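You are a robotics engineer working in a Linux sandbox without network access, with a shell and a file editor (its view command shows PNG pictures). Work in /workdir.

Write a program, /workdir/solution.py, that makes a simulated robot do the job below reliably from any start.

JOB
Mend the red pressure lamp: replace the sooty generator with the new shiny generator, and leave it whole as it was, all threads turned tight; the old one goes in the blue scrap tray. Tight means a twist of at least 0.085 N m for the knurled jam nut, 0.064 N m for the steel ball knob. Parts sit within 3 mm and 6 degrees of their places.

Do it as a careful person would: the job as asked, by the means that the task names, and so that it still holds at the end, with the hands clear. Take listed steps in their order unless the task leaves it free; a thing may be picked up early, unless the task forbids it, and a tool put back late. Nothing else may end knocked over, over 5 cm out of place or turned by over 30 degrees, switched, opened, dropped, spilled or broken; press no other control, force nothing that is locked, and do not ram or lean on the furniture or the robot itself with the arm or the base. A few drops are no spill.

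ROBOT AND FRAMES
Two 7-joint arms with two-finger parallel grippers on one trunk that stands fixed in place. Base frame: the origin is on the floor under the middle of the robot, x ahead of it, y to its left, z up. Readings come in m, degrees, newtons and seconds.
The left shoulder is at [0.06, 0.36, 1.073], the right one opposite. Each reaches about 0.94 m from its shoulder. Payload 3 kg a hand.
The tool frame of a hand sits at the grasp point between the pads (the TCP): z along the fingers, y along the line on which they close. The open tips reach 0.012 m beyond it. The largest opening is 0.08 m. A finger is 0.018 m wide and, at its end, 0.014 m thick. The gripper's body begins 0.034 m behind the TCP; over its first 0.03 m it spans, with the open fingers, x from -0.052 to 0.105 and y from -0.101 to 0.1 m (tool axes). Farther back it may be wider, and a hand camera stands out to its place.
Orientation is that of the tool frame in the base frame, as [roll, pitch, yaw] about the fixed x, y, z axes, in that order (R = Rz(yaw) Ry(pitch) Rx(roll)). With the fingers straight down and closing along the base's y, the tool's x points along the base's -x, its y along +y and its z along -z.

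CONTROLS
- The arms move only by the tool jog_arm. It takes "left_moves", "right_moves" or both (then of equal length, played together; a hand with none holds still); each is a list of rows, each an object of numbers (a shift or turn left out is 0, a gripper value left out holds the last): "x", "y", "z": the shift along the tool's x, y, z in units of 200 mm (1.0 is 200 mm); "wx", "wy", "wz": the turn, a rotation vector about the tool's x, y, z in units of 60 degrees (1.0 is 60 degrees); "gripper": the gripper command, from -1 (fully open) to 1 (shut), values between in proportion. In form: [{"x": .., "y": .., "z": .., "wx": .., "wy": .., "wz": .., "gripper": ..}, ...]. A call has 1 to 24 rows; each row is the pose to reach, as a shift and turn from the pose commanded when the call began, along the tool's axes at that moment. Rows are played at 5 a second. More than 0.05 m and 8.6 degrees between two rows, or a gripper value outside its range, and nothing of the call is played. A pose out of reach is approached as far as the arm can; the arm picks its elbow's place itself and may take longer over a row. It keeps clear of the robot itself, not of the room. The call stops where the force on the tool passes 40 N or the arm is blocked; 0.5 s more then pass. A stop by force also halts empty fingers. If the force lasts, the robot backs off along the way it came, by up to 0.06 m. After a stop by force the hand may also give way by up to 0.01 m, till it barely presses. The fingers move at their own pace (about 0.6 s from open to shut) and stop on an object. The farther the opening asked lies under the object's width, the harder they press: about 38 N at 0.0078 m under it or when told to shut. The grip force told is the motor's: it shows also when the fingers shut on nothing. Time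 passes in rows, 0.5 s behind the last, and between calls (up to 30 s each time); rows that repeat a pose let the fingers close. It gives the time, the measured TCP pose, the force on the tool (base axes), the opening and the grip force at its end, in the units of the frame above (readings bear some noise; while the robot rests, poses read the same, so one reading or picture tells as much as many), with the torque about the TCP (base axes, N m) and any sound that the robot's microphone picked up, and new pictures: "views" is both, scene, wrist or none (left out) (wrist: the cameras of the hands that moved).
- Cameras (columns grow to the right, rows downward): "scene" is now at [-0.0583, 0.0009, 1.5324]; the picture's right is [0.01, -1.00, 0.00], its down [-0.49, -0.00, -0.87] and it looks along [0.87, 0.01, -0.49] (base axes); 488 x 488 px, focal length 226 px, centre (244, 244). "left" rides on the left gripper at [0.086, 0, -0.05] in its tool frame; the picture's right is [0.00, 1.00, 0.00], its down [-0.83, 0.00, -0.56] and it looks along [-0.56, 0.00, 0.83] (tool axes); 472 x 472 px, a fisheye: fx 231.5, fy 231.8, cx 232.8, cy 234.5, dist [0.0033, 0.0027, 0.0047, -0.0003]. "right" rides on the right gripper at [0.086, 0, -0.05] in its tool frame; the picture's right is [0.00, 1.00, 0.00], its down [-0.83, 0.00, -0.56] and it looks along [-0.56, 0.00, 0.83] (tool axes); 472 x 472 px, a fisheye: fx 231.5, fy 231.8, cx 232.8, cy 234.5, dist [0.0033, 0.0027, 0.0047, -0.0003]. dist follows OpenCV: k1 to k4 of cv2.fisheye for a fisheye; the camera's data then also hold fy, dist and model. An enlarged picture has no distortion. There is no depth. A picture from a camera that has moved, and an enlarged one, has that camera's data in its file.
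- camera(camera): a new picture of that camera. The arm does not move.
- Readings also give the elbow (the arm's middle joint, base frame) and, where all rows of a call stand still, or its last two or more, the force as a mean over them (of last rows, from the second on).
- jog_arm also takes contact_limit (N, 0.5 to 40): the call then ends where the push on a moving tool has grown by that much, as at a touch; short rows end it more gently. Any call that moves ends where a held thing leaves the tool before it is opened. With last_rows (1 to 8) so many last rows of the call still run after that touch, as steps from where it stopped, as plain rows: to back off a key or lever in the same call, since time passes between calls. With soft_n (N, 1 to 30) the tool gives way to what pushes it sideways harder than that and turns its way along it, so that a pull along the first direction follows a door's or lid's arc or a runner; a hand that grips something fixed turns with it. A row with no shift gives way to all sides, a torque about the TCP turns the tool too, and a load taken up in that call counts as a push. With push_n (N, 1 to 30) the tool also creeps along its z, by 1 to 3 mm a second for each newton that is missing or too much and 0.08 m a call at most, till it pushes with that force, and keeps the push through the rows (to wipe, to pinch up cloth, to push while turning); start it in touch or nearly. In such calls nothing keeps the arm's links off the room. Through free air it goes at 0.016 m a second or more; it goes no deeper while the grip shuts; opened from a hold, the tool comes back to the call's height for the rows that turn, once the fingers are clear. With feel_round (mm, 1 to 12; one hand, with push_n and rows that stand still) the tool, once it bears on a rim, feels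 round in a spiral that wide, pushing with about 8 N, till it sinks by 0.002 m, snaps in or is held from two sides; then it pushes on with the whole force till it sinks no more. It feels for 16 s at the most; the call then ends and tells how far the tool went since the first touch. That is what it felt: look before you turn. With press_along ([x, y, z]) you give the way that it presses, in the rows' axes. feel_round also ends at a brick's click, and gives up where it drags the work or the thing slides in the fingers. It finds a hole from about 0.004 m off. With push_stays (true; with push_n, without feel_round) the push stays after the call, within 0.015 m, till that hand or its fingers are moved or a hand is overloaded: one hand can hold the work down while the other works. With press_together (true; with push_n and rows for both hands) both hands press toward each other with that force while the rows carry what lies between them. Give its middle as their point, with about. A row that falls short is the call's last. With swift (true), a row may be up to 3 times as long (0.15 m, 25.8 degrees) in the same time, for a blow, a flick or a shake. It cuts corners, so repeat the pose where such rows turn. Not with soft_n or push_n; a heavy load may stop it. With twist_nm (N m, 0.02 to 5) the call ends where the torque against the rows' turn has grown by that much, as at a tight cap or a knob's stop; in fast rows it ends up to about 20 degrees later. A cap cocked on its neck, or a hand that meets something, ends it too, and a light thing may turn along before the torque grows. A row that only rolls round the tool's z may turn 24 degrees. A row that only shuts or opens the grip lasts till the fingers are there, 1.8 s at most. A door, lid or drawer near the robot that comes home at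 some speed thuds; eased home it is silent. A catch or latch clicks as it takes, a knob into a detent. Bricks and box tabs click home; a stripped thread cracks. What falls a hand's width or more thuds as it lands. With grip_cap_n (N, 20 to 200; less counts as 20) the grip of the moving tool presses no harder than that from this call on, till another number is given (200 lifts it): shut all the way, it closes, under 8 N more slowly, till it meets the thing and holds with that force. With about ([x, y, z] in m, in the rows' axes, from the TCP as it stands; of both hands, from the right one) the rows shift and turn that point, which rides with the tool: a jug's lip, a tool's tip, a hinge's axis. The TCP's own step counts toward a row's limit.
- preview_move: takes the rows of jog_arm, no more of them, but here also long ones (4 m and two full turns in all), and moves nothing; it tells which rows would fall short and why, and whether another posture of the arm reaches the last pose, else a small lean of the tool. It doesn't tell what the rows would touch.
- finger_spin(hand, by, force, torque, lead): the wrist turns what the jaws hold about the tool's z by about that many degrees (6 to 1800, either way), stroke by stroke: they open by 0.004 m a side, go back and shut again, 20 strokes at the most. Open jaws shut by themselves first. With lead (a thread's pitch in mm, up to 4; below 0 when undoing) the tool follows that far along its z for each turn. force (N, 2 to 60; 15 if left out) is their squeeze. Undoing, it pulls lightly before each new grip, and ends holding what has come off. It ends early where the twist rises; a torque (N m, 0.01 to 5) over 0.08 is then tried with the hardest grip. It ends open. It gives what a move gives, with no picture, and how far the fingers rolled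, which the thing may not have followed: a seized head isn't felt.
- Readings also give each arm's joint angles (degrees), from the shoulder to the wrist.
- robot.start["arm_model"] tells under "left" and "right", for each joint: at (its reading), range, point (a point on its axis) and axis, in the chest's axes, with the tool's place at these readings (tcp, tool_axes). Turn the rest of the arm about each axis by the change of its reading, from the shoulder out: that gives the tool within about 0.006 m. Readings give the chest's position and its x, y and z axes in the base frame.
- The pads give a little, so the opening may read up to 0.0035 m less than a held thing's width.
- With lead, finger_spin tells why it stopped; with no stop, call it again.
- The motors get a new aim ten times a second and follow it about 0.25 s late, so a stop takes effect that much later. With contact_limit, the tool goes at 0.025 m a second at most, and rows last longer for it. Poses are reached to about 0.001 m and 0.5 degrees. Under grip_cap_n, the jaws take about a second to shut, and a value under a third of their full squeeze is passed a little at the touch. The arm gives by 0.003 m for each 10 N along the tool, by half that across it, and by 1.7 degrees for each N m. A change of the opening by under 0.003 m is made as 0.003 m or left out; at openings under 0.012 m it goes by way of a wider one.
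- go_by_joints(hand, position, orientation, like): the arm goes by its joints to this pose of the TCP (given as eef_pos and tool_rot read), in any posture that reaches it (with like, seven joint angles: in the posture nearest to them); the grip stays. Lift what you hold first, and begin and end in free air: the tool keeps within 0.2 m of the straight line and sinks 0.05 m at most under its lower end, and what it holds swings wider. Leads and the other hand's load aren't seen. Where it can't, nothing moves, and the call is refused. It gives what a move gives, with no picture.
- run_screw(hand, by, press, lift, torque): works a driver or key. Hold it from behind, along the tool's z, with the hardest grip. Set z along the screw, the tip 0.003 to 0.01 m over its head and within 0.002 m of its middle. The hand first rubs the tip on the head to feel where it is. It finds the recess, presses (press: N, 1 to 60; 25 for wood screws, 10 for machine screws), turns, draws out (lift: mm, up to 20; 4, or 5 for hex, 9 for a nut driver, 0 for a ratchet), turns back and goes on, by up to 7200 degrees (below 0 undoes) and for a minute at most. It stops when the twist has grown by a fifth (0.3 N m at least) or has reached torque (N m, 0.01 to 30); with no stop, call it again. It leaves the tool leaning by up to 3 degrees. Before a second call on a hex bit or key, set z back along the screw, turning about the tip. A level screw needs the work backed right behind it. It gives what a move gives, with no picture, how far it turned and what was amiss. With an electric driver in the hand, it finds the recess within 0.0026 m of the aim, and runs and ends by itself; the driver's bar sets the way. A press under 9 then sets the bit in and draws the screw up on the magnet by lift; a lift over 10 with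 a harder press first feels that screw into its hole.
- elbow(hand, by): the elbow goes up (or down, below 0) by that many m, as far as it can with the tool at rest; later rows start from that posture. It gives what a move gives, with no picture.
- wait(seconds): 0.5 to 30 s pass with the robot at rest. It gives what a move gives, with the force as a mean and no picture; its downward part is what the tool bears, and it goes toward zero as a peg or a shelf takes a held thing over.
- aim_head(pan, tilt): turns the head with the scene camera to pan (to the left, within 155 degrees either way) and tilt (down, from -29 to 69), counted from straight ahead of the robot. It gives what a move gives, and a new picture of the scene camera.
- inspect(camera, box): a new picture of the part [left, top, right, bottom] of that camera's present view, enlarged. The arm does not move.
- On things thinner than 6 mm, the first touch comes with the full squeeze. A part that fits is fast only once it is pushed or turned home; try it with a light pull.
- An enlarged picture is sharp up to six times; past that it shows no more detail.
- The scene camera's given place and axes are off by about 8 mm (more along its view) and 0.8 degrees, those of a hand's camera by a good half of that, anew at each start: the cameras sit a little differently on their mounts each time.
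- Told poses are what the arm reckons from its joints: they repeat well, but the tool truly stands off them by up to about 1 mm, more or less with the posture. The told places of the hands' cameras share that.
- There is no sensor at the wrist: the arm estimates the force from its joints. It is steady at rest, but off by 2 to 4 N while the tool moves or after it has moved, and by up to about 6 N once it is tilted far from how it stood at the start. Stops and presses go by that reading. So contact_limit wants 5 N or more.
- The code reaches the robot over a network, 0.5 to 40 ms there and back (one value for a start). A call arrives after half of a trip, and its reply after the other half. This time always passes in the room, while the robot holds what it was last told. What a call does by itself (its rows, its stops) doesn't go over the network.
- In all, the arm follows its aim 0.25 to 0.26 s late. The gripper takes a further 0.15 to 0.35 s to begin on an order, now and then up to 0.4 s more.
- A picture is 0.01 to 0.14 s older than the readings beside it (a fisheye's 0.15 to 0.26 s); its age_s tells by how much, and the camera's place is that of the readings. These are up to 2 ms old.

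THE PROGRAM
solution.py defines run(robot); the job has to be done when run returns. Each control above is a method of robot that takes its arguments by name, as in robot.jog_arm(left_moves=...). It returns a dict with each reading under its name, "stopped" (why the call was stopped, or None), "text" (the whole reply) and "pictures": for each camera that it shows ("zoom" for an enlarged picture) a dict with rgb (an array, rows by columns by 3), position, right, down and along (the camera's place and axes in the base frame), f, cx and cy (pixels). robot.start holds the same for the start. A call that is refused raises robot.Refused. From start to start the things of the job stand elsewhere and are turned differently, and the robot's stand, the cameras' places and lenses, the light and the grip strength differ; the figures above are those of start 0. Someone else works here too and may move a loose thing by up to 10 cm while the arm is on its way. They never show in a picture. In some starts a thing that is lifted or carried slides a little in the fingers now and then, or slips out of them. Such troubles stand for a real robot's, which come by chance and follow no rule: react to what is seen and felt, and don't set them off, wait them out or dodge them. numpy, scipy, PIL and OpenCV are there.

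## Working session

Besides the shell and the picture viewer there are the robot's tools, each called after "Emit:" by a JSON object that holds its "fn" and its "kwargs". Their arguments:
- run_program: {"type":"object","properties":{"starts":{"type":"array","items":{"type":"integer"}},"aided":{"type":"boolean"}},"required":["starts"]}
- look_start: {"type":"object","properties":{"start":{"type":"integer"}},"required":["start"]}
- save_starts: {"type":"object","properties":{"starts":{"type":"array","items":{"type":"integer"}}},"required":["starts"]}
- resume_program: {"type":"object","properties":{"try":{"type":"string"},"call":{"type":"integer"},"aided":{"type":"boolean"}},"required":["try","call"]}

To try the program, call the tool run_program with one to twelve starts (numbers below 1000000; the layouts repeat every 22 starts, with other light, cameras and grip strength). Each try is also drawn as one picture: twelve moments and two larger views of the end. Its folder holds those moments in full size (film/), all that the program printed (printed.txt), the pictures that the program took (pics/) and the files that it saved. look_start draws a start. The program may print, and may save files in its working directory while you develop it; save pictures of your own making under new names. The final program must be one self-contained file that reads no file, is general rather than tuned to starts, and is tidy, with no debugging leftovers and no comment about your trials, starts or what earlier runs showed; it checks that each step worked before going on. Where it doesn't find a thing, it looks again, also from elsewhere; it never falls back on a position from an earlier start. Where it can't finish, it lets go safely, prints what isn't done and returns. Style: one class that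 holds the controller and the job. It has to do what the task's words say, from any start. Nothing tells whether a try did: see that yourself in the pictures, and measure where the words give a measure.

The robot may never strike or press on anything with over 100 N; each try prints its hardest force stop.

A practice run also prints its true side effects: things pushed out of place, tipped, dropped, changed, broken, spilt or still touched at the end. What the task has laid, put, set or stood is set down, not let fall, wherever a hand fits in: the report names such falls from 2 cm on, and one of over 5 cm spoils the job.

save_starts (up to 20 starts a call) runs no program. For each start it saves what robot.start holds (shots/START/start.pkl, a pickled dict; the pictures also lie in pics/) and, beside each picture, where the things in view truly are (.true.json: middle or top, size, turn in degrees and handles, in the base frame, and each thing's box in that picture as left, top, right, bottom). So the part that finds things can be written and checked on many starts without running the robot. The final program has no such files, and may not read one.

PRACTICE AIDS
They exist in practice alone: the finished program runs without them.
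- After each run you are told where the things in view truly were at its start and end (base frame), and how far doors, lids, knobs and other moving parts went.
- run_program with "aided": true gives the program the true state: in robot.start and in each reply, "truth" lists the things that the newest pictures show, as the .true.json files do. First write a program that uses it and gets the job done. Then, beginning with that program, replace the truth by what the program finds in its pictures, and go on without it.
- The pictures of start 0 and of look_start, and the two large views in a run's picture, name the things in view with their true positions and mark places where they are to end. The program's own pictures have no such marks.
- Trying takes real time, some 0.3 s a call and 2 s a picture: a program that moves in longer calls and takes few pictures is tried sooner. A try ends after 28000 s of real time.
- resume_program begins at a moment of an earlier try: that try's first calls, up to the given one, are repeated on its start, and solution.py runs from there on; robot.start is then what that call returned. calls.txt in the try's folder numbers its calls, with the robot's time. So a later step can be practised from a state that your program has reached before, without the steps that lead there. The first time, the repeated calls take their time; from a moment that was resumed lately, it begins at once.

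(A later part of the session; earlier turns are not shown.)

```bash
cd /workdir; wc -l dev/final.py; sed -n 1,420p dev/final.py
```

```text
1348 dev/final.py
"""Mends the red pressure lamp: takes it apart, swaps the generator and puts it together again.

The left hand handles the parts and finds them by fitting wire models to its camera's pictures.
The right hand holds the lamp down and scraps the sooty generator.
Lengths are in metres and angles in degrees, unless a comment says otherwise.
"""
from contextlib import suppress
from functools import cache
from types import SimpleNamespace

import cv2
import numpy as np
from scipy.linalg import block_diag
from scipy.spatial.distance import cdist
from scipy.spatial.transform import Rotation

UP = np.array([0., 0., 1.])

# ---------------------------------------------------------------- the robot

SHOULDERS = {'left': np.array([.06, .36, 1.073]), 'right': np.array([.06, -.36, 1.073])}
WRIST_BACK, WRIST_ASIDE, ARM_LENGTH = .207, .088, .7135
CAMERA_PLACE = np.array([.086, 0, -.05])
CAMERA_AXES = np.array([[0, 1, 0], [-.82687, 0, -.5624], [-.5624, 0, .82687]])
# Convex pieces of a finger, by their end faces in mm: half width, inner and outer side, place along the tool.
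FINGER = [[(9, 0, 14, 11), (9, 0, 15, -9)], [(10, 8, 16, -9), (11, 16, 28, -25), (11, 10, 28, -36)]]
# Boxes in mm (x, y and z range in the tool frame): palm, camera, cable box and wrist.
HAND = [(-22, 22, -102, 102, -50, -34), (-32, 32, -102, 102, -104, -50), (65, 115, -25, 25, -105, -45),
        (-56, -30, -30, 30, -90, -50), (-48, 48, -48, 48, -260, -104)]
# The forearm's end in mm (toward the elbow, sideways, along the tool), from the wrist.
FOREARM = (33, 160, -60, 130, -55, 55)

# ---------------------------------------------------------------- the lamp and its repair board


def wall(radius, low, high):
    return radius, 0, 0, low, 0, 0, high


def model(least, size, middle, rings=(), rods=(), solids=(), tint=(0, np.inf)):
    """A wire model in mm: rings (radius, z), rods (radius, two ends), upright cylinders that hide what is behind.

    least is the support at which it counts as seen, size and middle (a height) frame its picture,
    and tint bounds the ratio of blue to red in its colour.
    """
    return dict(least=least, size=size / 1000, middle=middle / 1000, tint=tint, turn=np.eye(3), yaw=0,
                rings=np.reshape(rings, (-1, 2)) / 1000, rods=np.reshape(rods, (-1, 7)) / 1000,
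                solids=np.reshape(solids, (-1, 5)) / 1000)


GREY, BRASS_OR_RED = (.6, np.inf), (0, .44)
MODELS = {
    'board': model(.3, 600, 0, rods=[(0, x, y, 0, x, y + 140, 0) for x in (-110, 110) for y in (-280, -140, 0, 140)]
                   + [(0, -110, y, 0, 110, y, 0) for y in (-280, 280)], solids=[(0, 0, 70, 0, 260)]),
    'block': model(.6, 70, 14, rings=[(6.3, 14)]),
    'gallery': model(.4, 160, 120, rings=[(51.5, 120.9), (49.7, 114.5), (59.7, 113.8), (36.7, 115.7)]),
    'stub': model(.45, 70, 126, rings=[(6.1, 125.6), (3.2, 126.7)]),
    'stud': model(.4, 70, 265, rings=[(2, 271)], rods=[wall(3, 260, 269)]),
    'knob': model(.38, 80, 12, rings=[(8.8, 21.9), (12.1, 6), (8.4, .5), (3, 0)], rods=[wall(12.25, 6, 18)],
                  solids=[(0, 0, 12.1, 6, 19), (0, 0, 8.4, 0, 21.9)], tint=GREY),
    'hood': model(.5, 170, 25, rings=[(65.45, 8.9), (29, 48.4)], solids=[(0, 0, 29, 46, 48.4)], tint=BRASS_OR_RED),
    'globe': model(.5, 150, 75, rings=[(46.5, 99), (48.75, 99.6), (46.6, 1.5), (48.85, 1.8)]),
    'burner': model(.5, 140, 100, rings=[(2, 158), (3, 144.4), (3, 99.3)],
                    rods=[wall(3, 104, 156), (0, -32, -7.8, 97, -6, -7.8, 97), (0, -32, 7.8, 97, -6, 7.8, 97)]
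                    + [(0, x, -y, z, x, y, z) for x, y, z in ((8, 5.5, 98), (-35, 2, 89.5), (-3, 1, 144.4))]
                    + [(3.8, 0, 9 * side, 94.2, 0, 20 * side, 94.2) for side in (-1, 1)]
                    + [(12.1, 0, y, 56, 0, y, 68) for y in (-25.4, 24.7)], solids=[(0, 0, 3, 99, 157)]),
    'cup': model(.4, 80, 8, rings=[(12.7, 12.7), (11.9, 13.1), (3.65, 12.2), (5.05, 12.2), (12.8, 1.3), (3.65, 0)],
                 rods=[wall(12.85, 2, 12)], solids=[(0, 0, 12.7, 0, 12.2)], tint=GREY),
    'nut': model(.45, 80, 20, rings=[(9.4, 29.8), (3.65, 29.8), (10.4, 1.5), (9.4, 0), (6.3, 0)],
                 rods=[wall(10.3, 2, 28)], solids=[(0, 0, 9.4, 0, 29.8), (0, 0, 10.3, 0, 28.5)], tint=BRASS_OR_RED),
    'new generator': model(.4, 100, 45, rings=[(5, 11.8), (5, 10.3), (2.8, .8), (1.15, 82)],
                           rods=[wall(2.95, 14, 74)], solids=[(0, 0, 2.8, 0, 76), (0, 0, 5, 10, 11.8)],
                           tint=BRASS_OR_RED),
}
MODELS['old generator'] = dict(MODELS['new generator'], tint=GREY)


def part(base, seat, grip, width, opening, force, hover, columns, proud=0., beside=0., doubt=1.):
    """How a part sits on the lamp and how it is handled.

    Fitted, its foot is seat over the board, in line with base; it rests proud of that till screwed or pushed home.
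    It is gripped at grip over its foot and beside its axis; hover above that, the hand stops to look.
    columns are cylinders (radius, height) that contain it.
    It counts as tipped if that makes its picture's support better by doubt.
    """
    return SimpleNamespace(base=base, seat=seat, grip=grip, width=width, opening=opening, force=force, hover=hover,
                           columns=columns, radius=columns[0][0], proud=proud, beside=beside, doubt=doubt)


PARTS = {
    'knob': part('stud', .260, .015, .0243, .040, 25, .035, [(.0123, .0225)], proud=.006),
    'hood': part('stud', .206, .044, .0574, .080, 25, .045, [(.066, .020), (.048, .034), (.030, .053)], doubt=.05),
    'globe': part('gallery', .113, .098, .0040, .012, 30, .060, [(.049, .100)], beside=.0475, doubt=.04),
    'burner': part('gallery', .113, .131, .0055, .020, 200, .045, [(.040, .100), (.004, .158)], proud=.0013, doubt=.08),
    'cup': part('stub', .146, .020, .0255, .037, 20, .055, [(.0128, .013)]),
    'nut': part('stub', .116, .023, .0203, .031, 30, .070, [(.0104, .030)], proud=.0055),
    'old generator': part('stub', .116, .056, .0050, .022, 30, .040, [(.0045, .012), (.003, .082)]),
    'new generator': part('stub', .116, .061, .0053, .022, 30, .040, [(.0045, .012), (.003, .082)], doubt=.035),
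}
STUB_RADIUS, DECK, THREAD_PITCH = .027, .115, .001
BOARD_HALF, BOARD_THICK = (.11, .28), .012
TRAY_SIDES, TRAY_RIM, ROD_SIDES = (.09, .125), .018, (.011, .082)
# Where parts wait: on the board, in its frame, or on the lamp's deck, in the lamp's frame.
BLOCK = (.055, .16, 0)
BOARD_PLACES = {'knob': (-.088, .105, 0), 'hood': (-.047, .22, 0), 'new generator': (-.06, -.135, .004)}
DECK_PLACES = {'cup': (.028, 0, DECK), 'nut': (.005, -.032, DECK)}
# Upright tubes (x, y, height, outer radius, inner radius or -1 if solid) that contain the fixed things:
# the fount, gallery, rim, socket, stub and valve wheel, and the board's block, holder, peg and cleats.
LAMP_BODY = [(0, 0, .066, .072, -1), (0, 0, .112, .061, -1), (0, 0, .119, .052, .05), (0, 0, .124, .008, -1),
             (-.027, 0, .127, .006, -1), (-.07, 0, .1, .018, -1)]
FIXTURES = [(.055, .16, .014, .018, -1), (-.06, -.135, .014, .018, -1), (-.06, .135, .014, .005, -1),
            (-.04, -.069, .008, .014, -1), (-.04, .069, .008, .014, -1), (.08, 0, .008, .014, -1)]

# ---------------------------------------------------------------- ways of working

# Hand poses (yaw, tilt, place from the hood's foot) from which the camera's mount is measured.
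CALIBRATION_POSES = [(70, 0, (0, 0, .125)), (0, 20, (0, 0, .12)), (0, 0, (-.02, 0, .115)), (-90, 0, (0, 0, .11)),
                     (-180, -45, (-.05, 0, .13)), (-120, -45, (-.03, -.03, .14)), (-150, -20, (-.06, -.03, .17))]
# Hand poses (yaw, tilt, shift) from which to look for a thing that isn't where it was.
VANTAGES = [(-150, -30, (-.09, -.03, 0)), (-100, -30, (-.02, -.12, 0)), (-75, 0, (0, -.02, 0)), (0, 0, (0, 0, 0))]
# A held part may be as it was, have slid or have tipped: by how much it has then sunk, and the spread round that.
SLIDES = [(0, [.002, .002, .001]), (.009, [.002, .002, .014]), (.005, [.002, .002, .01, 0, 8])]
# The burner hangs by a thin stud, so it can also twist and lean across the pads.
BURNER_SLIDES = [(0, [.002, .002, .001, 0, 0, 5]), (.009, [.002, .002, .014, 0, 0, 5]),
                 (.006, [.016, .002, .014, 0, 17, 20])]
# The spreads, coarse and then fine, within which a part that has slipped from the fingers may stand askew.
ON_RIM = [[.018, .018, .008, 10, 10], [.004, .004, .004, 5, 5]]
PERCHES = {'globe': ON_RIM, 'hood': ON_RIM, 'burner': [[.028, .028, .008, 12, 12, 15], [.006, .006, .006, 8, 8, 8]]}
# Sideways shifts to try when a part doesn't go in.
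NUDGES = np.array([(0, 0, 0), (0, 0, 0), (1, 0, 0), (-1, 0, 0), (0, 1, 0), (0, -1, 0)]) * .0015
LOOKOUT, RIGHT_REST = 1.3, np.array([.5, -.3, 1.15])
STROKE = 72
# The share of the tray's floor that is covered, at the least, when the generator lies in it.
COVERED = .02
# The yaws and tilts at which the left hand can grip a stray part, and the least gap that it keeps from other things.
YAWS, TILTS, MARGIN = range(-195, 80, 15), (0, 20, -25, -45), .003
# The range of yaw in which the right hand can work from above.
RIGHT_YAWS = (-150, 125)

# ---------------------------------------------------------------- geometry


def rotations(vectors):
    return Rotation.from_rotvec(vectors, degrees=True).as_matrix()


def rotation_vector(matrix):
    return Rotation.from_matrix(matrix).as_rotvec(degrees=True)


def toward(angle):
    return rotations(angle * UP)[:, 0]


def bearing(vector):
    return np.degrees(np.arctan2(vector[1], vector[0]))


def wrap(angle):
    return (angle + 180) % 360 - 180


def level(point, z):
    return np.array([point[0], point[1], z])


def apart(a, b):
    return np.hypot(a[0] - b[0], a[1] - b[1])


def attitude(yaw, tilt):
    """The tool's axes: fingers down and swung by tilt toward yaw, with the camera on the other side."""
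    return rotations(yaw * UP) @ rotations([0, -tilt, 0]) @ np.diag([-1., 1, -1])


def in_reach(hand, tcp, tool):
    wrist = tool.T @ (tcp - SHOULDERS[hand]) - WRIST_BACK * UP
    return np.hypot(np.hypot(wrist[0], wrist[1]) - WRIST_ASIDE, wrist[2]) <= ARM_LENGTH


def leaned(hand, tcp, tool):
    """The tool's axes, leaned outward no more than the arm needs to reach tcp."""
    axis = np.cross(tcp - SHOULDERS[hand], UP)
    leans = rotations(np.outer(np.arange(0, 50, .25), axis / np.linalg.norm(axis))) @ tool
    return next((axes for axes in leans if in_reach(hand, tcp, axes)), leans[-1])


def gap(points, tubes):
    """The least distance of some points from upright tubes; below zero if one lies inside."""
    aside = cdist(points[:, :2], tubes[:, :2])
    return np.maximum(np.maximum(aside - tubes[:, 3], tubes[:, 4] - aside), points[:, 2:] - tubes[:, 2]).min(initial=1)


def jog_row(shift, turn):
    return dict(zip(('x', 'y', 'z', 'wx', 'wy', 'wz'), map(float, [*shift / .2, *turn / 60])))


@cache
def box_points(box):
    sides = np.reshape(box, (3, 2))
    lines = [np.linspace(low, high, int(abs(high - low) / 8) + 2) for low, high in sides]
    points = np.stack(np.meshgrid(*lines), -1).reshape(-1, 3)
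    return points[(points[..., None] == sides).any((1, 2))] / 1000


def arm_points(hand, tcp, tool, opening):
    """Points all over the hand and the end of its forearm."""
    fingers = [(-10, 10, side * round(opening * 500), side * (round(opening * 500) + thick), *span)
               for side in (-1, 1) for thick, span in ((15, (-9, 12)), (28, (-34, -14)))]
    wrist = tcp - WRIST_BACK * tool[:, 2]
    elbow = SHOULDERS[hand] + .2 * toward(bearing(tcp - SHOULDERS[hand])) + .26 * UP
    aside = np.cross(elbow - wrist, tool[:, 2])
    aside /= np.linalg.norm(aside)
    return np.vstack([tcp + box_points(box) @ tool.T for box in HAND + fingers]
                     + [wrist + box_points(FOREARM) @ np.array([np.cross(tool[:, 2], aside), aside, tool[:, 2]])])


# ---------------------------------------------------------------- vision
# A mount is the camera's shift and turn from its told place on the hand.
# A state is a model's place and its turn about its middle, followed by a mount: twelve numbers.
# A spread tells how far each of these is free, with place and turn along axes that are swung by the model's yaw.


def sample(image, pixels):
    return cv2.remap(image, pixels.astype(np.float32), None, cv2.INTER_LINEAR)


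def camera(view, mount):
    eye = view['tcp'] + (CAMERA_PLACE + mount[..., :3]) @ view['tool'].T
    return eye, CAMERA_AXES @ np.swapaxes(view['tool'] @ rotations(mount[..., 3:]), -1, -2)


def rays(view, mount, pixels):
    """The camera's place and the directions, one unit deep, in which it sees the pixels."""
    eye, axes = camera(view, mount)
    return eye, np.insert((pixels - view['centre']) / view['f'], 2, 1, axis=-1) @ axes


def project(view, mount, points):
    eye, axes = camera(view, mount)
    seen = (points - eye) @ axes.T
    return np.clip(seen[:, :2] / np.maximum(seen[:, 2:], .005) * view['f'] + view['centre'], -9e3, 9e3).astype(np.int32)


def leave_out(view, mount, pieces):
    """Takes what some convex pieces, given by their corners, cover out of the picture's mask."""
    for piece in pieces:
        cv2.fillConvexPoly(view['free'], cv2.convexHull(project(view, mount, piece)), 0)


def tinted(view, shape):
    """Where the picture has a model's colour."""
    rgb = cv2.GaussianBlur(view['rgb'].astype(np.float32), (0, 0), 1.) + 4
    return (shape['tint'][0] * rgb[..., 0] < rgb[..., 2]) & (rgb[..., 2] < shape['tint'][1] * rgb[..., 0])


def make_view(picture, tcp, opening, mount):
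    """An enlarged picture with its edge directions and a mask that leaves out the hand."""
    told = np.array([picture[axis] for axis in ('right', 'down', 'along')])
    image = cv2.GaussianBlur(np.log(picture['rgb'].astype(np.float32) + 25), (0, 0), 1.)
    dx, dy = (cv2.Sobel(image, cv2.CV_32F, *order, scale=.125) for order in ((1, 0), (0, 1)))
    xx, xy, yy = (dx * dx).sum(2), (dx * dy).sum(2), (dy * dy).sum(2)
    view = dict(tcp=tcp, tool=Rotation.from_matrix(told.T @ CAMERA_AXES).as_matrix(), image=image,
                rgb=picture['rgb'], edges=np.dstack([xx - yy, 2 * xy]) / (xx + yy + .03 ** 2)[..., None],
                free=np.ones(image.shape[:2], np.float32), f=picture['f'], centre=(picture['cx'], picture['cy']))
    pieces = [[(sx * x, sy * (opening * 500 + y), z) for x, *ys, z in piece for y in ys for sx in (-1, 1)]
              for piece in FINGER for sy in (-1, 1)]
    pieces.append([(x, y, z) for x, z in ((22, -33), (32, -70)) for y in (-60, 60)])
    leave_out(view, mount, [np.array(piece) / 1000 @ view['tool'].T + tcp for piece in pieces])
    return dict(view, free=cv2.erode(view['free'], np.ones((5, 5))))


def outline(shape, eyes):
    """Points on a model's edges, their directions and whether they show, for each eye in the model's frame."""
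    points, tangents = [], []
    for radius, z in shape['rings']:
        count = int(np.clip(radius * 2000, 14, 56))
        angles = np.arctan2(eyes[:, 1:2], eyes[:, :1]) + (np.arange(count) + .5) * 2 * np.pi / count
        points.append(np.dstack([radius * np.cos(angles), radius * np.sin(angles), np.full_like(angles, z)]))
        tangents.append(np.dstack([-np.sin(angles), np.cos(angles), np.zeros_like(angles)]))
    for rod in shape['rods']:
        radius, first, last = rod[0], rod[1:4], rod[4:]
        length = np.linalg.norm(last - first)
        line, axis = np.linspace(first, last, int(np.clip(length * 400, 4, 14))), (last - first) / length
        beside = np.cross(axis, eyes - first)
        distance = np.linalg.norm(beside, axis=1, keepdims=True) + 1e-9
        near = np.minimum(radius / distance, 1)
        for side in (-1, 1) if radius else (1,):
            rim = near * np.cross(beside, axis) + side * np.sqrt(1 - near ** 2) * beside
            points.append(line + (radius / distance * rim)[:, None])
            tangents.append(np.broadcast_to(axis, points[-1].shape))
    points, tangents = np.concatenate(points, 1), np.concatenate(tangents, 1)
    shows, sight = np.ones(points.shape[:2], bool), eyes[:, None] - points
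    for x, y, radius, low, high in shape['solids']:
        start, way = points[..., :2] - (x, y), sight[..., :2]
        ends = [(z - points[..., 2]) / (sight[..., 2] + 1e-9) for z in (low + .0003, high - .0003)]
        first, last = np.clip(np.minimum(*ends), 0, 1), np.clip(np.maximum(*ends), 0, 1)
        nearest = np.clip(-(start * way).sum(2) / ((way ** 2).sum(2) + 1e-12), first, last)
        shows &= (last <= first) | (np.linalg.norm(start + nearest[..., None] * way, axis=2) > radius - .0003)
    return points, tangents, shows


def turned(shape, states):
    return rotations(states[..., 3:6]) @ shape['turn']


def freedoms(shape, spread):
    """The changes of state that a spread allows, one for each number that it leaves free."""
    swing = rotations(-shape['yaw'] * UP)
    return (spread[:, None] * block_diag(swing, swing, np.eye(6)))[spread > 0]


def drawn(view, shape, states):
    """For each state the pixels of a model's edges, their normals, their weights and whether they face the camera."""
    eyes, axes = camera(view, states[:, 6:])
    turn, middle = turned(shape, states), shape['middle'] * UP
    eyes = np.einsum('bji,bj->bi', turn, eyes - states[:, :3] - shape['turn'] @ middle) + middle
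    axes = np.swapaxes(axes @ turn, 1, 2)
    points, tangents, shows = outline(shape, eyes)
    points, tangents = (points - eyes[:, None]) @ axes, tangents @ axes
    flat = points[..., :2] / np.maximum(points[..., 2:], .005)
    along = tangents[..., :2] - flat * tangents[..., 2:]
    normals = along[..., ::-1] * (1, -1) / (np.linalg.norm(along, axis=2, keepdims=True) + 1e-9)
    pixels = flat * view['f'] + view['centre']
    return pixels, normals, shows * sample(view['free'], pixels), shows


def support(view, shape, states, blur=0.):
    """How well the picture's edges follow the model in each state: about 0 by chance, 1 at the very best."""
    edges = cv2.GaussianBlur(view['edges'], (0, 0), blur) if blur else view['edges']
    scores = []
    for some in np.array_split(states, len(states) // 2000 + 1):
        pixels, normals, weights, shows = drawn(view, shape, some)
        seen, x, y = sample(edges, pixels), normals[..., 0], normals[..., 1]
        match = seen[..., 0] * (x * x - y * y) + seen[..., 1] * 2 * x * y
        scores.append((match * weights).sum(1) / np.maximum(weights.sum(1), .4 * shows.sum(1) + 1))
    return np.concatenate(scores)


def nearest_edges(view, pixels, normals, reach):
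    """For each point the way along its normal to the likeliest edge, and how clear that edge is."""
    steps = np.arange(-2 * reach - 2, 2 * reach + 2.1, .5)
    across = pixels[:, None] + normals[:, None] * steps[:, None]
    slope = np.linalg.norm(np.gradient(sample(view['image'], across), axis=1), axis=2) * 2
    before, peak, after = slope[:, :-2], slope[:, 1:-1], slope[:, 2:]
    clear = (peak > before) * (peak >= after) * peak ** 2 / (peak ** 2 + .03 ** 2)
    best = (clear * np.sqrt(peak) * np.exp(-.5 * (steps[1:-1] / reach) ** 2)).argmax(1)
    before, peak, after, clear = (values[np.arange(len(best)), best] for values in (before, peak, after, clear))
    return steps[best + 1] + .25 * (before - after) / np.minimum(before - 2 * peak + after, -1e-9), clear


def refine(views, shape, state, guess, spread, reaches):
    """Robust least squares that draws the model's edges onto those of the pictures."""
    units = freedoms(shape, spread)
    for reach in reaches:
        slopes, gaps, weights = [], [], []
        for view in views:
            pixels, normals, weight, _ = drawn(view, shape, np.vstack([state, state + units * 1e-3]))
            gap, clear = nearest_edges(view, pixels[0], normals[0], reach)
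            slopes.append(((pixels[1:] - pixels[0]) * normals[0]).sum(2).T * 1e3)
            gaps.append(gap)
            weights.append(weight[0] * clear)
        slopes, gaps, weights = np.vstack(slopes), np.concatenate(gaps), np.concatenate(weights)
        step, to_guess = np.zeros(len(units)), units @ (guess - state) / (units ** 2).sum(1)
        for scale in (reach, reach / 2, reach / 2):
            weighted = slopes.T * .3 * weights / (1 + ((gaps - slopes @ step) / scale) ** 2) ** 2
            step = np.linalg.solve(weighted @ slopes + 4 * np.eye(len(units)), weighted @ gaps + 4 * to_guess)
        state = state + step @ units
    return state


def locate(view, shape, foot, spread, mount, budget=12000, keep=8, by_tint=False):
    """The likeliest fits of a model near foot, best first. spread bounds its place and then its turn.

    budget bounds the number of states tried; by_tint leaves out those whose middle has the wrong colour.
    """
    guess = np.r_[foot, 0, 0, 0, mount]
    spread = np.pad(np.array(spread, float), (0, 12 - len(spread)))
    units = freedoms(shape, spread)
    pixels, normals, _, shows = drawn(view, shape, np.vstack([guess, guess + units * 1e-3]))
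    travel = np.sqrt(((((pixels[1:] - pixels[0]) * normals[0]).sum(2) * 1e3)[:, shows[0]] ** 2).mean(1))
    pitch = 2.
    while np.prod(2 * np.round(travel / pitch) + 1) > budget:
        pitch *= 1.05
    counts = np.round(travel / pitch).astype(int)
    cells = np.indices(2 * counts + 1).reshape(len(units), -1).T - counts
    states = guess + cells / np.maximum(counts, 1) @ units
    scores, fits, tried = np.full(len(states), -1.), [], np.ones(len(states), bool)
    if by_tint:
        fitting = np.pad(cv2.dilate(tinted(view, shape) * view['free'], np.ones((5, 5))), (0, 1))
        middles = project(view, mount, states[:, :3] + shape['turn'][:, 2] * shape['middle'])
        x, y = np.clip(middles, -1, np.array(fitting.shape[::-1]) - 1).T
        tried = fitting[y, x] > 0
    if tried.any():
        scores[tried] = support(view, shape, states[tried], pitch / 2)
    while len(fits) < keep and scores.max() > -1:
        best = scores.argmax()
        scores[np.abs(cells - cells[best]).max(1) <= 2] = -1
        state = refine([view], shape, states[best], guess, spread, (pitch + 1, 2.5, 2, 1.5, 1.5))
        turn, middle = turned(shape, state), state[:3] + shape['turn'][:, 2] * shape['middle']
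        fits.append(SimpleNamespace(foot=middle - turn[:, 2] * shape['middle'], middle=middle, turn=turn,
                                    support=support(view, shape, state[None])[0]))
    return sorted(fits, key=lambda fit: -fit.support)


def has_tint(view, shape, fit, mount):
    """Whether the picture has the model's colour inside its outline."""
    pixels, _, weights, _ = drawn(view, dict(shape, turn=fit.turn), np.r_[fit.foot, 0, 0, 0, mount][None])
    rim = pixels[weights > .5].astype(np.int32)
    if len(rim) < 5:
        return False
    inside = cv2.fillConvexPoly(np.zeros(view['free'].shape, np.uint8), cv2.convexHull(rim), 1) * view['free'] > 0
    return tinted(view, shape)[inside].sum() > inside.sum() / 2


def colour_mask(view, channel, ratio):
    """Where one colour channel outweighs both others by that ratio."""
    rgb = cv2.GaussianBlur(view['rgb'].astype(np.float32), (0, 0), 1.) + 8
    return ((rgb[..., channel] > ratio * np.delete(rgb, channel, 2).max(2)) * view['free'] > 0).astype(np.uint8)
```

```bash
cd /workdir; sed -n 420,900p dev/final.py
```

```text
    return ((rgb[..., channel] > ratio * np.delete(rgb, channel, 2).max(2)) * view['free'] > 0).astype(np.uint8)


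def red_patches(view, mount):
    """The camera's place and the ways to the largest red patches, each as long as if the patch were the hood."""
    red = cv2.morphologyEx(colour_mask(view, 0, 1.7), cv2.MORPH_CLOSE, np.ones((5, 5)))
    cv2.drawContours(red, cv2.findContours(red, cv2.RETR_EXTERNAL, cv2.CHAIN_APPROX_SIMPLE)[0], -1, 1, cv2.FILLED)
    inside = cv2.distanceTransform(red, cv2.DIST_L2, 5)
    for _ in range(3):
        _, radius, _, middle = cv2.minMaxLoc(inside)
        if radius > view['f'] / 40:
            cv2.circle(inside, middle, int(radius * 1.5), 0, cv2.FILLED)
            eye, ray = rays(view, mount, np.array(middle))
            yield eye, ray * MODELS['hood']['rings'][0, 0] * view['f'] / radius


def find_hood(views, mount):
    """The foot of the red hood, tried at the red patches of some pictures, or None."""
    fits = [locate(view, MODELS['hood'], eye + way * share - .015 * UP, [.03] * 3, mount, 5000)[0]
            for view in views for eye, way in red_patches(view, mount) for share in (.6, .7, .8, .9, 1.)]
    best = max(fits, key=lambda fit: fit.support, default=None)
    return best.foot if best and best.support > MODELS['hood']['least'] + .1 else None


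def find_patch(view, mask, z, sides, slack):
    """The patch of a mask that is most like a rectangle with those sides at height z, or None if none is like it."""
    patches = []
    for contour in cv2.findContours(mask, cv2.RETR_EXTERNAL, cv2.CHAIN_APPROX_SIMPLE)[0]:
        eye, ways = rays(view, np.zeros(6), contour[:, 0])
        if ways[:, 2].max() < -.2:
            corners = eye + ways * (z - eye[2]) / ways[:, 2:]
            middle, size, angle = cv2.minAreaRect(corners[:, :2].astype(np.float32))
            patches.append(SimpleNamespace(misfit=np.abs(np.sort(size) - sides).max(), middle=level(middle, z),
                                           yaw=angle + 90 * (size[1] > size[0]), contour=contour))
    return min((patch for patch in patches if patch.misfit < slack), key=lambda patch: patch.misfit, default=None)


def find_tray(view, z):
    """The blue tray whose rim is at height z, with the covered share of its floor, or None."""
    blue = colour_mask(view, 2, 1.25)
    tray = find_patch(view, cv2.morphologyEx(blue, cv2.MORPH_CLOSE, np.ones((25, 25))), z, TRAY_SIDES, .025)
    if tray:
        inside = cv2.drawContours(np.zeros_like(blue), [tray.contour], -1, 1, cv2.FILLED)
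        inside = cv2.distanceTransform(inside, cv2.DIST_L2, 5)
        floor = (inside >= .35 * inside.max()) * view['free'] > 0
        tray.covered = (floor > blue).sum() / max(floor.sum(), 1)
    return tray


def find_rod(view, z):
    """The sooty generator where it lies at height z, dark on a lighter ground, or None."""
    light = cv2.GaussianBlur(view['rgb'].max(2).astype(np.float32), (0, 0), 1.)
    ground = cv2.morphologyEx(light, cv2.MORPH_CLOSE, np.ones((int(view['f'] / 12),) * 2))
    return find_patch(view, ((light < .6 * ground) * view['free'] > 0).astype(np.uint8), z, ROD_SIDES, .009)


class Mender:
    """The controller and the job. A step that goes wrong raises RuntimeError and is then tried again."""

    def __init__(self, robot):
        self.robot, self.now, self.at_rest = robot, robot.start, False
        self.lenses = robot.start.get('pictures')
        self.aims = {hand: (self.heading(hand), 0) for hand in SHOULDERS}
        self.held = dict.fromkeys(SHOULDERS)
        self.mount = np.zeros(6)
        self.board, self.board_yaw, self.burner_yaw = None, 0., 0.
        self.places, self.tray = {}, None
        # Parts that have slipped from the hand or out of sight since they were last gripped.
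        self.lost = set()
        # The yaw at which to park the part in the left hand before it can be gripped properly, or None.
        self.park_yaw = None

    # ------------------------------------------------------------ the arms

    def call(self, control, **arguments):
        reply = getattr(self.robot, control)(**arguments)
        self.at_rest = control in ('wait', 'inspect')
        if 'left_eef_pos' in reply:
            self.now = reply
        return reply

    def tcp(self, hand='left'):
        return np.array(self.now[hand + '_eef_pos'])

    def tool(self, hand='left'):
        return Rotation.from_euler('xyz', self.now[hand + '_tool_rot'], degrees=True).as_matrix()

    def heading(self, hand, near=0.):
        """The hand's yaw, counted so that it lies within half a turn of near."""
        return near + wrap(bearing(self.tool(hand)[:, 1]) - 90 - near)

    def jog(self, rows, hand='left', **limits):
        """Plays rows. Returns False if a contact or twist limit ended them."""
        stop = self.call('jog_arm', **{hand + '_moves': rows}, **limits)['stopped']
        unasked = stop and 'as much as' not in stop and 'amount asked' not in stop
        if unasked:
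            self.call('wait', seconds=1.5)
        self.check_hold(hand)
        if unasked:
            raise RuntimeError(stop)
        return not stop

    def move(self, to, yaw=None, tilt=None, hand='left', step=.04, turn=8., opening=None, **limits):
        """Moves the TCP straight to a point. Returns False if a limit stopped it on the way."""
        last_yaw, last_tilt = self.aims[hand]
        yaw, tilt = last_yaw if yaw is None else yaw, last_tilt if tilt is None else tilt
        while True:
            start, axes, last_yaw = self.tcp(hand), self.tool(hand), self.heading(hand, last_yaw)
            swing = yaw - last_yaw
            tip = rotation_vector(rotations(-swing * UP) @ attitude(yaw, tilt) @ axes.T)
            count = int(max(np.linalg.norm(to - start) / step, np.hypot(swing, np.linalg.norm(tip)) / turn))
            while True:
                count += 1
                shares = np.arange(1, min(count, 24) + 1) / count
                shifts = np.outer(shares, to - start)
                tools = [leaned(hand, start + shift, rotations(share * swing * UP) @ rotations(share * tip) @ axes)
                         for share, shift in zip(shares, shifts)]
                if all(np.linalg.norm(rotation_vector(a.T @ b)) < 8.5 for a, b in zip([axes] + tools, tools)):
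                    break
            rows = [jog_row(axes.T @ shift, rotation_vector(axes.T @ tool)) for shift, tool in zip(shifts, tools)]
            if opening is not None:
                rows[0]['gripper'] = 1 - opening / .04
            try:
                arrived = self.jog(rows, hand, **limits)
            finally:
                last_yaw = self.heading(hand, last_yaw + swing * shares[-1] / 2)
                self.aims[hand] = last_yaw, tilt
            if not arrived or count <= 24:
                self.aims[hand] = yaw, tilt
                if arrived and np.linalg.norm(self.tcp(hand) - to) > .015:
                    raise RuntimeError(f'the {hand} hand falls short of its aim')
                return arrived

    def rise(self, by, hand='left', **options):
        return self.move(self.tcp(hand) + by * UP, hand=hand, **options)

    def grip(self, opening, hand='left', force=200):
        self.jog([{'gripper': 1 - opening / .04}], hand, grip_cap_n=force)

    def travel(self, to, yaw, tilt=0, opening=None):
        """Takes the empty left hand to a point: up, over everything and down, unless it is nearly there."""
        if apart(self.tcp(), to) > .01 or abs(yaw - self.aims['left'][0]) > 10 or tilt != self.aims['left'][1]:
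            height = max(self.top() + .04, self.board[2] + .29, to[2])
            if self.tcp()[2] < height - .005:
                self.move(level(self.tcp(), height))
            self.move(level(to, height), yaw, tilt, opening=opening)
        self.move(to, yaw, tilt, opening=opening)

    def rest_left(self):
        """Takes the left hand aside, and brings its elbow back over the forearm if it has wandered."""
        self.travel(self.on_board(-.14, .13, .36), -60)
        joints = list(self.now['left_joint angles'])
        if abs(joints[2] - 8) > 12:
            joints[0], joints[2] = joints[0] + joints[2] - 8, 8
            with suppress(self.robot.Refused):
                self.call('go_by_joints', hand='left', position=self.now['left_eef_pos'],
                          orientation=self.now['left_tool_rot'], like=joints)

    def rest_right(self):
        """Draws the right hand back along its fingers and takes it aside."""
        if np.linalg.norm(self.tcp('right') - RIGHT_REST) > .02:
            self.rise(.015, 'right')
            self.move(self.tcp('right') - .1 * self.tool('right')[:, 2], hand='right')
            self.move(level(self.tcp('right'), max(self.tcp('right')[2], self.board[2] + .18)), hand='right')
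            self.move(RIGHT_REST, 40, 30, 'right')

    # ------------------------------------------------------------ where things are

    def on_board(self, *place):
        return self.board + rotations(self.board_yaw * UP) @ place

    def lamp_yaw(self):
        return bearing(self.places['gallery'] - self.places['stub'])

    def on_lamp(self, *place):
        return self.places['gallery'] + rotations(self.lamp_yaw() * UP) @ place

    def seat(self, name):
        return self.places[PARTS[name].base] + PARTS[name].seat * UP

    def mouth(self, name):
        """Where a part comes to rest on the lamp before it is screwed or pushed home."""
        return self.seat(name) + PARTS[name].proud * UP

    def parking(self, name):
        if name in DECK_PLACES:
            return self.on_lamp(*DECK_PLACES[name])
        if name in BOARD_PLACES:
            return self.on_board(*BOARD_PLACES[name])
        return self.places['block'] + (.003 if name == 'burner' else 0) * UP

    def upright(self):
        """The axes of a standing part. All but the burner are round, so they share its yaw."""
        return rotations(self.burner_yaw * UP)

    def is_near(self, name, place, within=.012):
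        return np.linalg.norm(self.places[name] - place) < within

    def is_astray(self, name):
        within = max(.012, PARTS[name].radius / 2)
        return not any(self.is_near(name, place(name), within) for place in (self.seat, self.parking))

    def ground(self, point):
        """The point of the board, or of the table round it, that lies under a point."""
        off = np.abs((point - self.board) @ rotations(self.board_yaw * UP))[:2] > BOARD_HALF
        return level(point, self.board[2] - BOARD_THICK * off.any())

    def tubes(self, without=None):
        """Upright tubes (middle of the top, outer and inner radius) that contain all that stands on the board."""
        away = [without] + [held.name for held in self.held.values() if held]
        tubes = [(*self.on_lamp(*tube[:3]), *tube[3:]) for tube in LAMP_BODY]
        tubes += [(*self.on_board(*tube[:3]), *tube[3:]) for tube in FIXTURES]
        tubes += [(*foot + height * UP, radius, -1) for name, foot in self.places.items()
                  if name in PARTS and name not in away for radius, height in PARTS[name].columns]
        if self.tray and without:
            rim = [(x / 10 * TRAY_SIDES[1], y / 8 * TRAY_SIDES[0], 0) for x in range(-5, 6) for y in range(-4, 5)
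                   if abs(x) == 5 or abs(y) == 4]
            tubes += [(*self.tray.middle + rotations(self.tray.yaw * UP) @ point, .003, -1) for point in rim]
        return np.array(tubes)

    def top(self):
        return self.tubes()[:, 2].max()

    def room(self, hand, tcp, tool, opening, without=None):
        """The least gap between the hand in that pose and other things, unknown ones beyond the board included."""
        points, tubes = arm_points(hand, tcp, tool, opening), self.tubes(without)
        x, y, z = ((points - self.board) @ rotations(self.board_yaw * UP)).T
        beyond = np.maximum(np.minimum(.17 - x, .3 - y), np.maximum(z - .28, -BOARD_HALF[0] - x)).min()
        return min(beyond, gap(points[points[:, 2] < tubes[:, 2].max() + .012], tubes), .012)

    # ------------------------------------------------------------ looking

    def look(self, point, size, hand='left'):
        """An enlarged picture that shows about that size round a point."""
        if not self.at_rest:
            self.call('wait', seconds=.5)
        lens, mount = self.lenses[hand], self.mount * (hand == 'left')
        eye, axes = camera(dict(tcp=self.tcp(hand), tool=self.tool(hand)), mount)
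        ray = axes @ (point - eye)
        aside = np.hypot(ray[0], ray[1]) + 1e-9
        half = np.clip(lens['f'] * np.arctan2(size / 2, np.linalg.norm(ray)), 40, 160)
        middle = (lens['cx'], lens['cy']) + lens['f'] * np.arctan2(aside, ray[2]) * ray[:2] / aside
        middle = np.clip(middle, 20 + half, len(lens['rgb']) - 20 - half)
        reply = self.call('inspect', camera=hand, box=[int(edge) for edge in (*(middle - half), *(middle + half))])
        return make_view(reply['pictures']['zoom'], self.tcp(hand), self.now[hand + '_opening'], mount)

    def sight(self, name, foot, spread, hidden=()):
        """Looks for a thing that stands near a point. Returns the picture and the fits, best first.

        What some hidden tubes cover is left out of the picture.
        """
        shape, wide = dict(MODELS[name], turn=self.upright()), spread > .02
        view = self.look(foot + shape['middle'] * UP, shape['size'] + 2 * max(spread - .015, 0))
        ring = np.array([toward(angle) for angle in range(0, 360, 15)])
        leave_out(view, self.mount, [np.vstack([level(tube, z) + tube[3] * ring for z in (foot[2], tube[2])])
                                     for tube in hidden if tube[2] > foot[2] + .005])
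        return view, locate(view, shape, foot, [spread, spread, 0, 0, 0, 40 * (name == 'burner')], self.mount,
                            80000 if wide else 12000, int(8 + 200 * spread), wide)

    def perch(self, view, name):
        """The fit of a part that has come down askew, told as an upright one that is gripped alike."""
        fit = SimpleNamespace(foot=self.places[name] + .004 * UP, turn=self.upright())
        for spread in PERCHES[name]:
            fit = locate(view, dict(MODELS[name], turn=fit.turn), fit.foot, spread, self.mount, 60000, 16)[0]
        fit.foot += PARTS[name].grip * (fit.turn[:, 2] - UP)
        fit.support -= PARTS[name].doubt
        return fit

    def accept(self, name, fits, margin):
        """Notes the best of some fits as a thing's place if its support is enough by a margin. Returns whether."""
        fit = max(fits, key=lambda fit: fit.support, default=None)
        if not fit or fit.support <= MODELS[name]['least'] + margin:
            return False
        shift = fit.foot - self.places[name]
        for moved in ('gallery', 'stub', 'stud') if name == 'gallery' else (name,):
            self.places[moved] = self.places[moved] + shift
        if name == 'burner':
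            self.burner_yaw = bearing(fit.turn[:, 0])
        return True

    def find(self, name, spread=.008):
        """Looks for a thing where it should be, and notes its exact place. Returns whether it is there."""
        view, fits = self.sight(name, self.places[name], spread)
        if name in self.lost and name in PERCHES:
            fits.append(self.perch(view, name))
        return self.accept(name, fits, .05 * (name in self.lost))

    def search(self, name):
        """Looks for a part all over the board and the lamp's deck. Returns whether it is found."""
        self.lost.add(name)
        areas, found = [(self.on_board(0, y, 0), .13) for y in (-.22, 0, .22)], []
        if PARTS[name].base == 'stub':
            areas.append((self.on_lamp(0, 0, DECK), .045))
        # The globe and the burner stand one round the other; nothing else can be inside another thing.
        tubes = self.tubes(name)[:0 if name in ('globe', 'burner') else None]

        def plausible(foot, spread):
            view, fits = self.sight(name, foot, spread, tubes)
            return [fit for fit in fits
                    if gap(fit.middle[None], tubes) > 0 and has_tint(view, MODELS[name], fit, self.mount)]

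        for middle, spread in areas:
            for guess in plausible(middle, spread)[:3]:
                found += plausible(guess.foot if middle[2] > self.board[2] else self.ground(guess.foot), .008)
        return self.accept(name, found, .1)

    def spot(self, name):
        """Finds a thing: from here if it can be seen, else from other places."""
        if self.find(name):
            return
        for yaw, tilt, shift in VANTAGES:
            self.travel(level(self.places[name] + shift, max(self.top() + .05, self.board[2] + .3)), yaw, tilt)
            if self.find(name) or name in PARTS and self.search(name):
                return
        raise RuntimeError(f'the {name} is not seen standing anywhere')

    # ------------------------------------------------------------ taking a part

    def grip_point(self, name, yaw):
        return self.places[name] + PARTS[name].grip * UP + PARTS[name].beside * toward(yaw - 90)

    def clear_yaw(self, name, foot, usual, tilt):
        """The yaw, near the usual one, that leaves the left hand most room round a part at foot, or None."""
        rooms = {}
        for yaw in YAWS:
            tcp, tool = self.grip_point(name, yaw) + foot - self.places[name], attitude(yaw, tilt)
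            if in_reach('left', tcp, tool):
                rooms[yaw] = self.room('left', tcp, tool, PARTS[name].opening, name)
        return max((yaw for yaw in rooms if rooms[yaw] >= MARGIN), default=None,
                   key=lambda yaw: rooms[yaw] - 1e-5 * abs(yaw - usual))

    def choose_grip(self, name, usual_yaw, usual_tilt):
        """The yaw and tilt at which to grip a part and, if that tilt is not the usual one, the yaw to park it at."""
        if not self.is_astray(name):
            return usual_yaw, usual_tilt, None
        for tilt in (usual_tilt, *TILTS):
            yaw = self.clear_yaw(name, self.places[name], usual_yaw, tilt)
            if yaw is not None:
                park_yaw = None if tilt == usual_tilt else self.clear_yaw(name, self.parking(name), yaw, tilt)
                if tilt == usual_tilt or park_yaw is not None:
                    return yaw, tilt, park_yaw
        raise RuntimeError(f'the hand has no room round the {name}')

    def take(self, name, yaw, tilt=0):
        """Gets a part into the left hand. One that can't be gripped at that tilt is first brought back to its place."""
        for _ in range(3):
            if not self.held['left']:
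                self.pick(name, yaw, tilt)
            if self.park_yaw is None:
                return
            self.park(self.park_yaw)
        raise RuntimeError(f'the {name} does not stay at its place')

    def pick(self, name, usual_yaw, usual_tilt):
        """Grips a part: follows it if it has been moved, loosens it if it is fitted."""
        if name in self.lost:
            self.spot(name)
        for _ in range(5):
            foot, (yaw, tilt, self.park_yaw) = self.places[name], self.choose_grip(name, usual_yaw, usual_tilt)
            self.travel(self.grip_point(name, yaw) + PARTS[name].hover * UP, yaw, tilt, PARTS[name].opening)
            self.spot(name)
            if self.is_near(name, foot, .008):
                self.reach(name, yaw, tilt)
                loosen = {'knob': self.unscrew_knob, 'burner': self.pull_burner, 'nut': self.unscrew_nut}.get(name)
                return loosen() if loosen and self.is_near(name, self.seat(name)) else self.grasp(name)
        raise RuntimeError(f'the {name} does not stay in one place')

    def reach(self, name, yaw, tilt):
        """Lowers the open fingers round a part."""
        point = self.grip_point(name, yaw)
        self.travel(point + PARTS[name].hover * .7 * UP, yaw, tilt)
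        if not self.move(point, contact_limit=7) and not self.move(point, contact_limit=6):
            if self.tcp()[2] > point[2] + .006:
                raise RuntimeError(f'something is in the way of the {name}')
            point = self.tcp() + .001 * UP
        self.move(point)

    def grasp(self, name, hand='left'):
        """Shuts the fingers on a part, and notes its foot and its axes in the tool's frame."""
        self.grip(0, hand, PARTS[name].force)
        if abs(self.now[hand + '_opening'] - PARTS[name].width) > .003:
            raise RuntimeError(f'the {name} is not between the fingers')
        self.held[hand] = SimpleNamespace(name=name, foot=self.tool(hand).T @ (self.places[name] - self.tcp(hand)),
                                          turn=self.tool(hand).T @ self.upright())
        self.lost.discard(name)

    def check_hold(self, hand):
        """Raises if the hand has lost its part, after noting where that most likely is."""
        held = self.held[hand]
        if held and self.now[hand + '_opening'] < PARTS[held.name].width / 2:
            foot, self.held[hand] = self.held_foot(hand), None
            known = [self.mouth(held.name), self.parking(held.name)]
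            self.places[held.name] = next((place for place in known if apart(place, foot) < .015), self.ground(foot))
            self.lost.add(held.name)
            raise RuntimeError(f'the {held.name} slipped out of the fingers')

    # ------------------------------------------------------------ carrying and setting down

    def held_foot(self, hand='left'):
        return self.tcp(hand) + self.tool(hand) @ self.held[hand].foot

    def measure_hold(self):
        """Looks at how the part sits in the fingers, for it may have slid or tipped, and aims to hold it upright."""
        held, yaw = self.held['left'], self.aims['left'][0]
        part, shape, turn = PARTS[held.name], MODELS[held.name], self.tool() @ held.turn
        view = self.look(self.held_foot() + shape['middle'] * turn[:, 2], shape['size'])
        slides, pivot = (BURNER_SLIDES, shape['middle']) if held.name == 'burner' else (SLIDES, part.grip)
        shape = dict(shape, turn=turn, yaw=yaw, middle=pivot)
        same, slid, tipped = (locate(view, shape, self.held_foot() - drop * UP, spread, self.mount, 40000)[0]
                              for drop, spread in slides)
        fit = slid if slid.support > same.support + .06 else same
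        if tipped.support > max(same.support, slid.support) + part.doubt:
            fit = tipped
        if fit.support > shape['least']:
            held.foot, held.turn = self.tool().T @ (fit.foot - self.tcp()), self.tool().T @ fit.turn
            if fit is tipped:
                self.aims['left'] = yaw, bearing((-held.turn[2, 2], -held.turn[0, 2]))

    def carry(self, foot, yaw=None, tilt=None, **options):
        """Moves the held part's foot straight to a point."""
        yaw, tilt = (last if new is None else new for last, new in zip(self.aims['left'], (yaw, tilt)))
        tool = attitude(yaw, tilt)
        for _ in range(3):
            tcp = foot - tool @ self.held['left'].foot
            tool = leaned('left', tcp, attitude(yaw, tilt))
        return self.move(tcp, yaw, tilt, **options)

    def lift(self, height):
        """Draws the held part straight up, gently at first, till its foot is at that height."""
        foot = self.held_foot()
        if not self.carry(level(foot, min(foot[2] + .03, height)), step=.005, contact_limit=12):
            raise RuntimeError(f"the {self.held['left'].name} is caught")
        self.carry(level(foot, height), step=.015)
        self.measure_hold()
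        if self.held_foot()[2] < height - .003:
            self.carry(level(foot, height))

    def set_down(self, place, entry, landmark=None):
        """Lowers the held part till it rests at place(name). At entry above that, it is lined up by sight."""
        name = self.held['left'].name
        for nudge in NUDGES:
            self.carry(place(name) + entry * UP, contact_limit=8)
            self.measure_hold()
            if landmark:
                self.find(landmark)
            foot = place(name) + nudge
            self.carry(foot + entry * UP, contact_limit=10)
            self.carry(foot + min(.008, entry / 2) * UP, step=.004, contact_limit=6)
            rests = not self.carry(foot - .007 * UP, step=.002, contact_limit=5)
            if rests and self.held_foot()[2] > foot[2] + .0035:
                self.measure_hold()
            if rests and self.held_foot()[2] < foot[2] + .0035:
                self.places[name] = place(name)
                return
            self.carry(level(self.held_foot(), max(foot[2] + entry, self.held_foot()[2] + .005)), step=.01)
        raise RuntimeError(f'the {name} does not go into its place')

    def put(self, place, yaw, entry, landmark=None):
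        """Carries the held part over everything and sets it down."""
        height = self.top() + .02
        self.lift(height)
        self.carry(level(place(self.held['left'].name), height), yaw)
        self.set_down(place, entry, landmark)

    def open_fingers(self, hand='left'):
        held, self.held[hand] = self.held[hand], None
        self.grip(PARTS[held.name].opening, hand)
        return held.name

    def confirm(self, name, place):
        """Backs off from a part that has been let go, and checks that it stands at its place."""
        self.places[name] = place
        self.rise(PARTS[name].hover, step=.015)
        self.spot(name)
        if not self.is_near(name, place, .004):
            raise RuntimeError(f'the {name} does not stand where it was put')

    def release(self):
        name = self.open_fingers()
        self.confirm(name, self.places[name])
```

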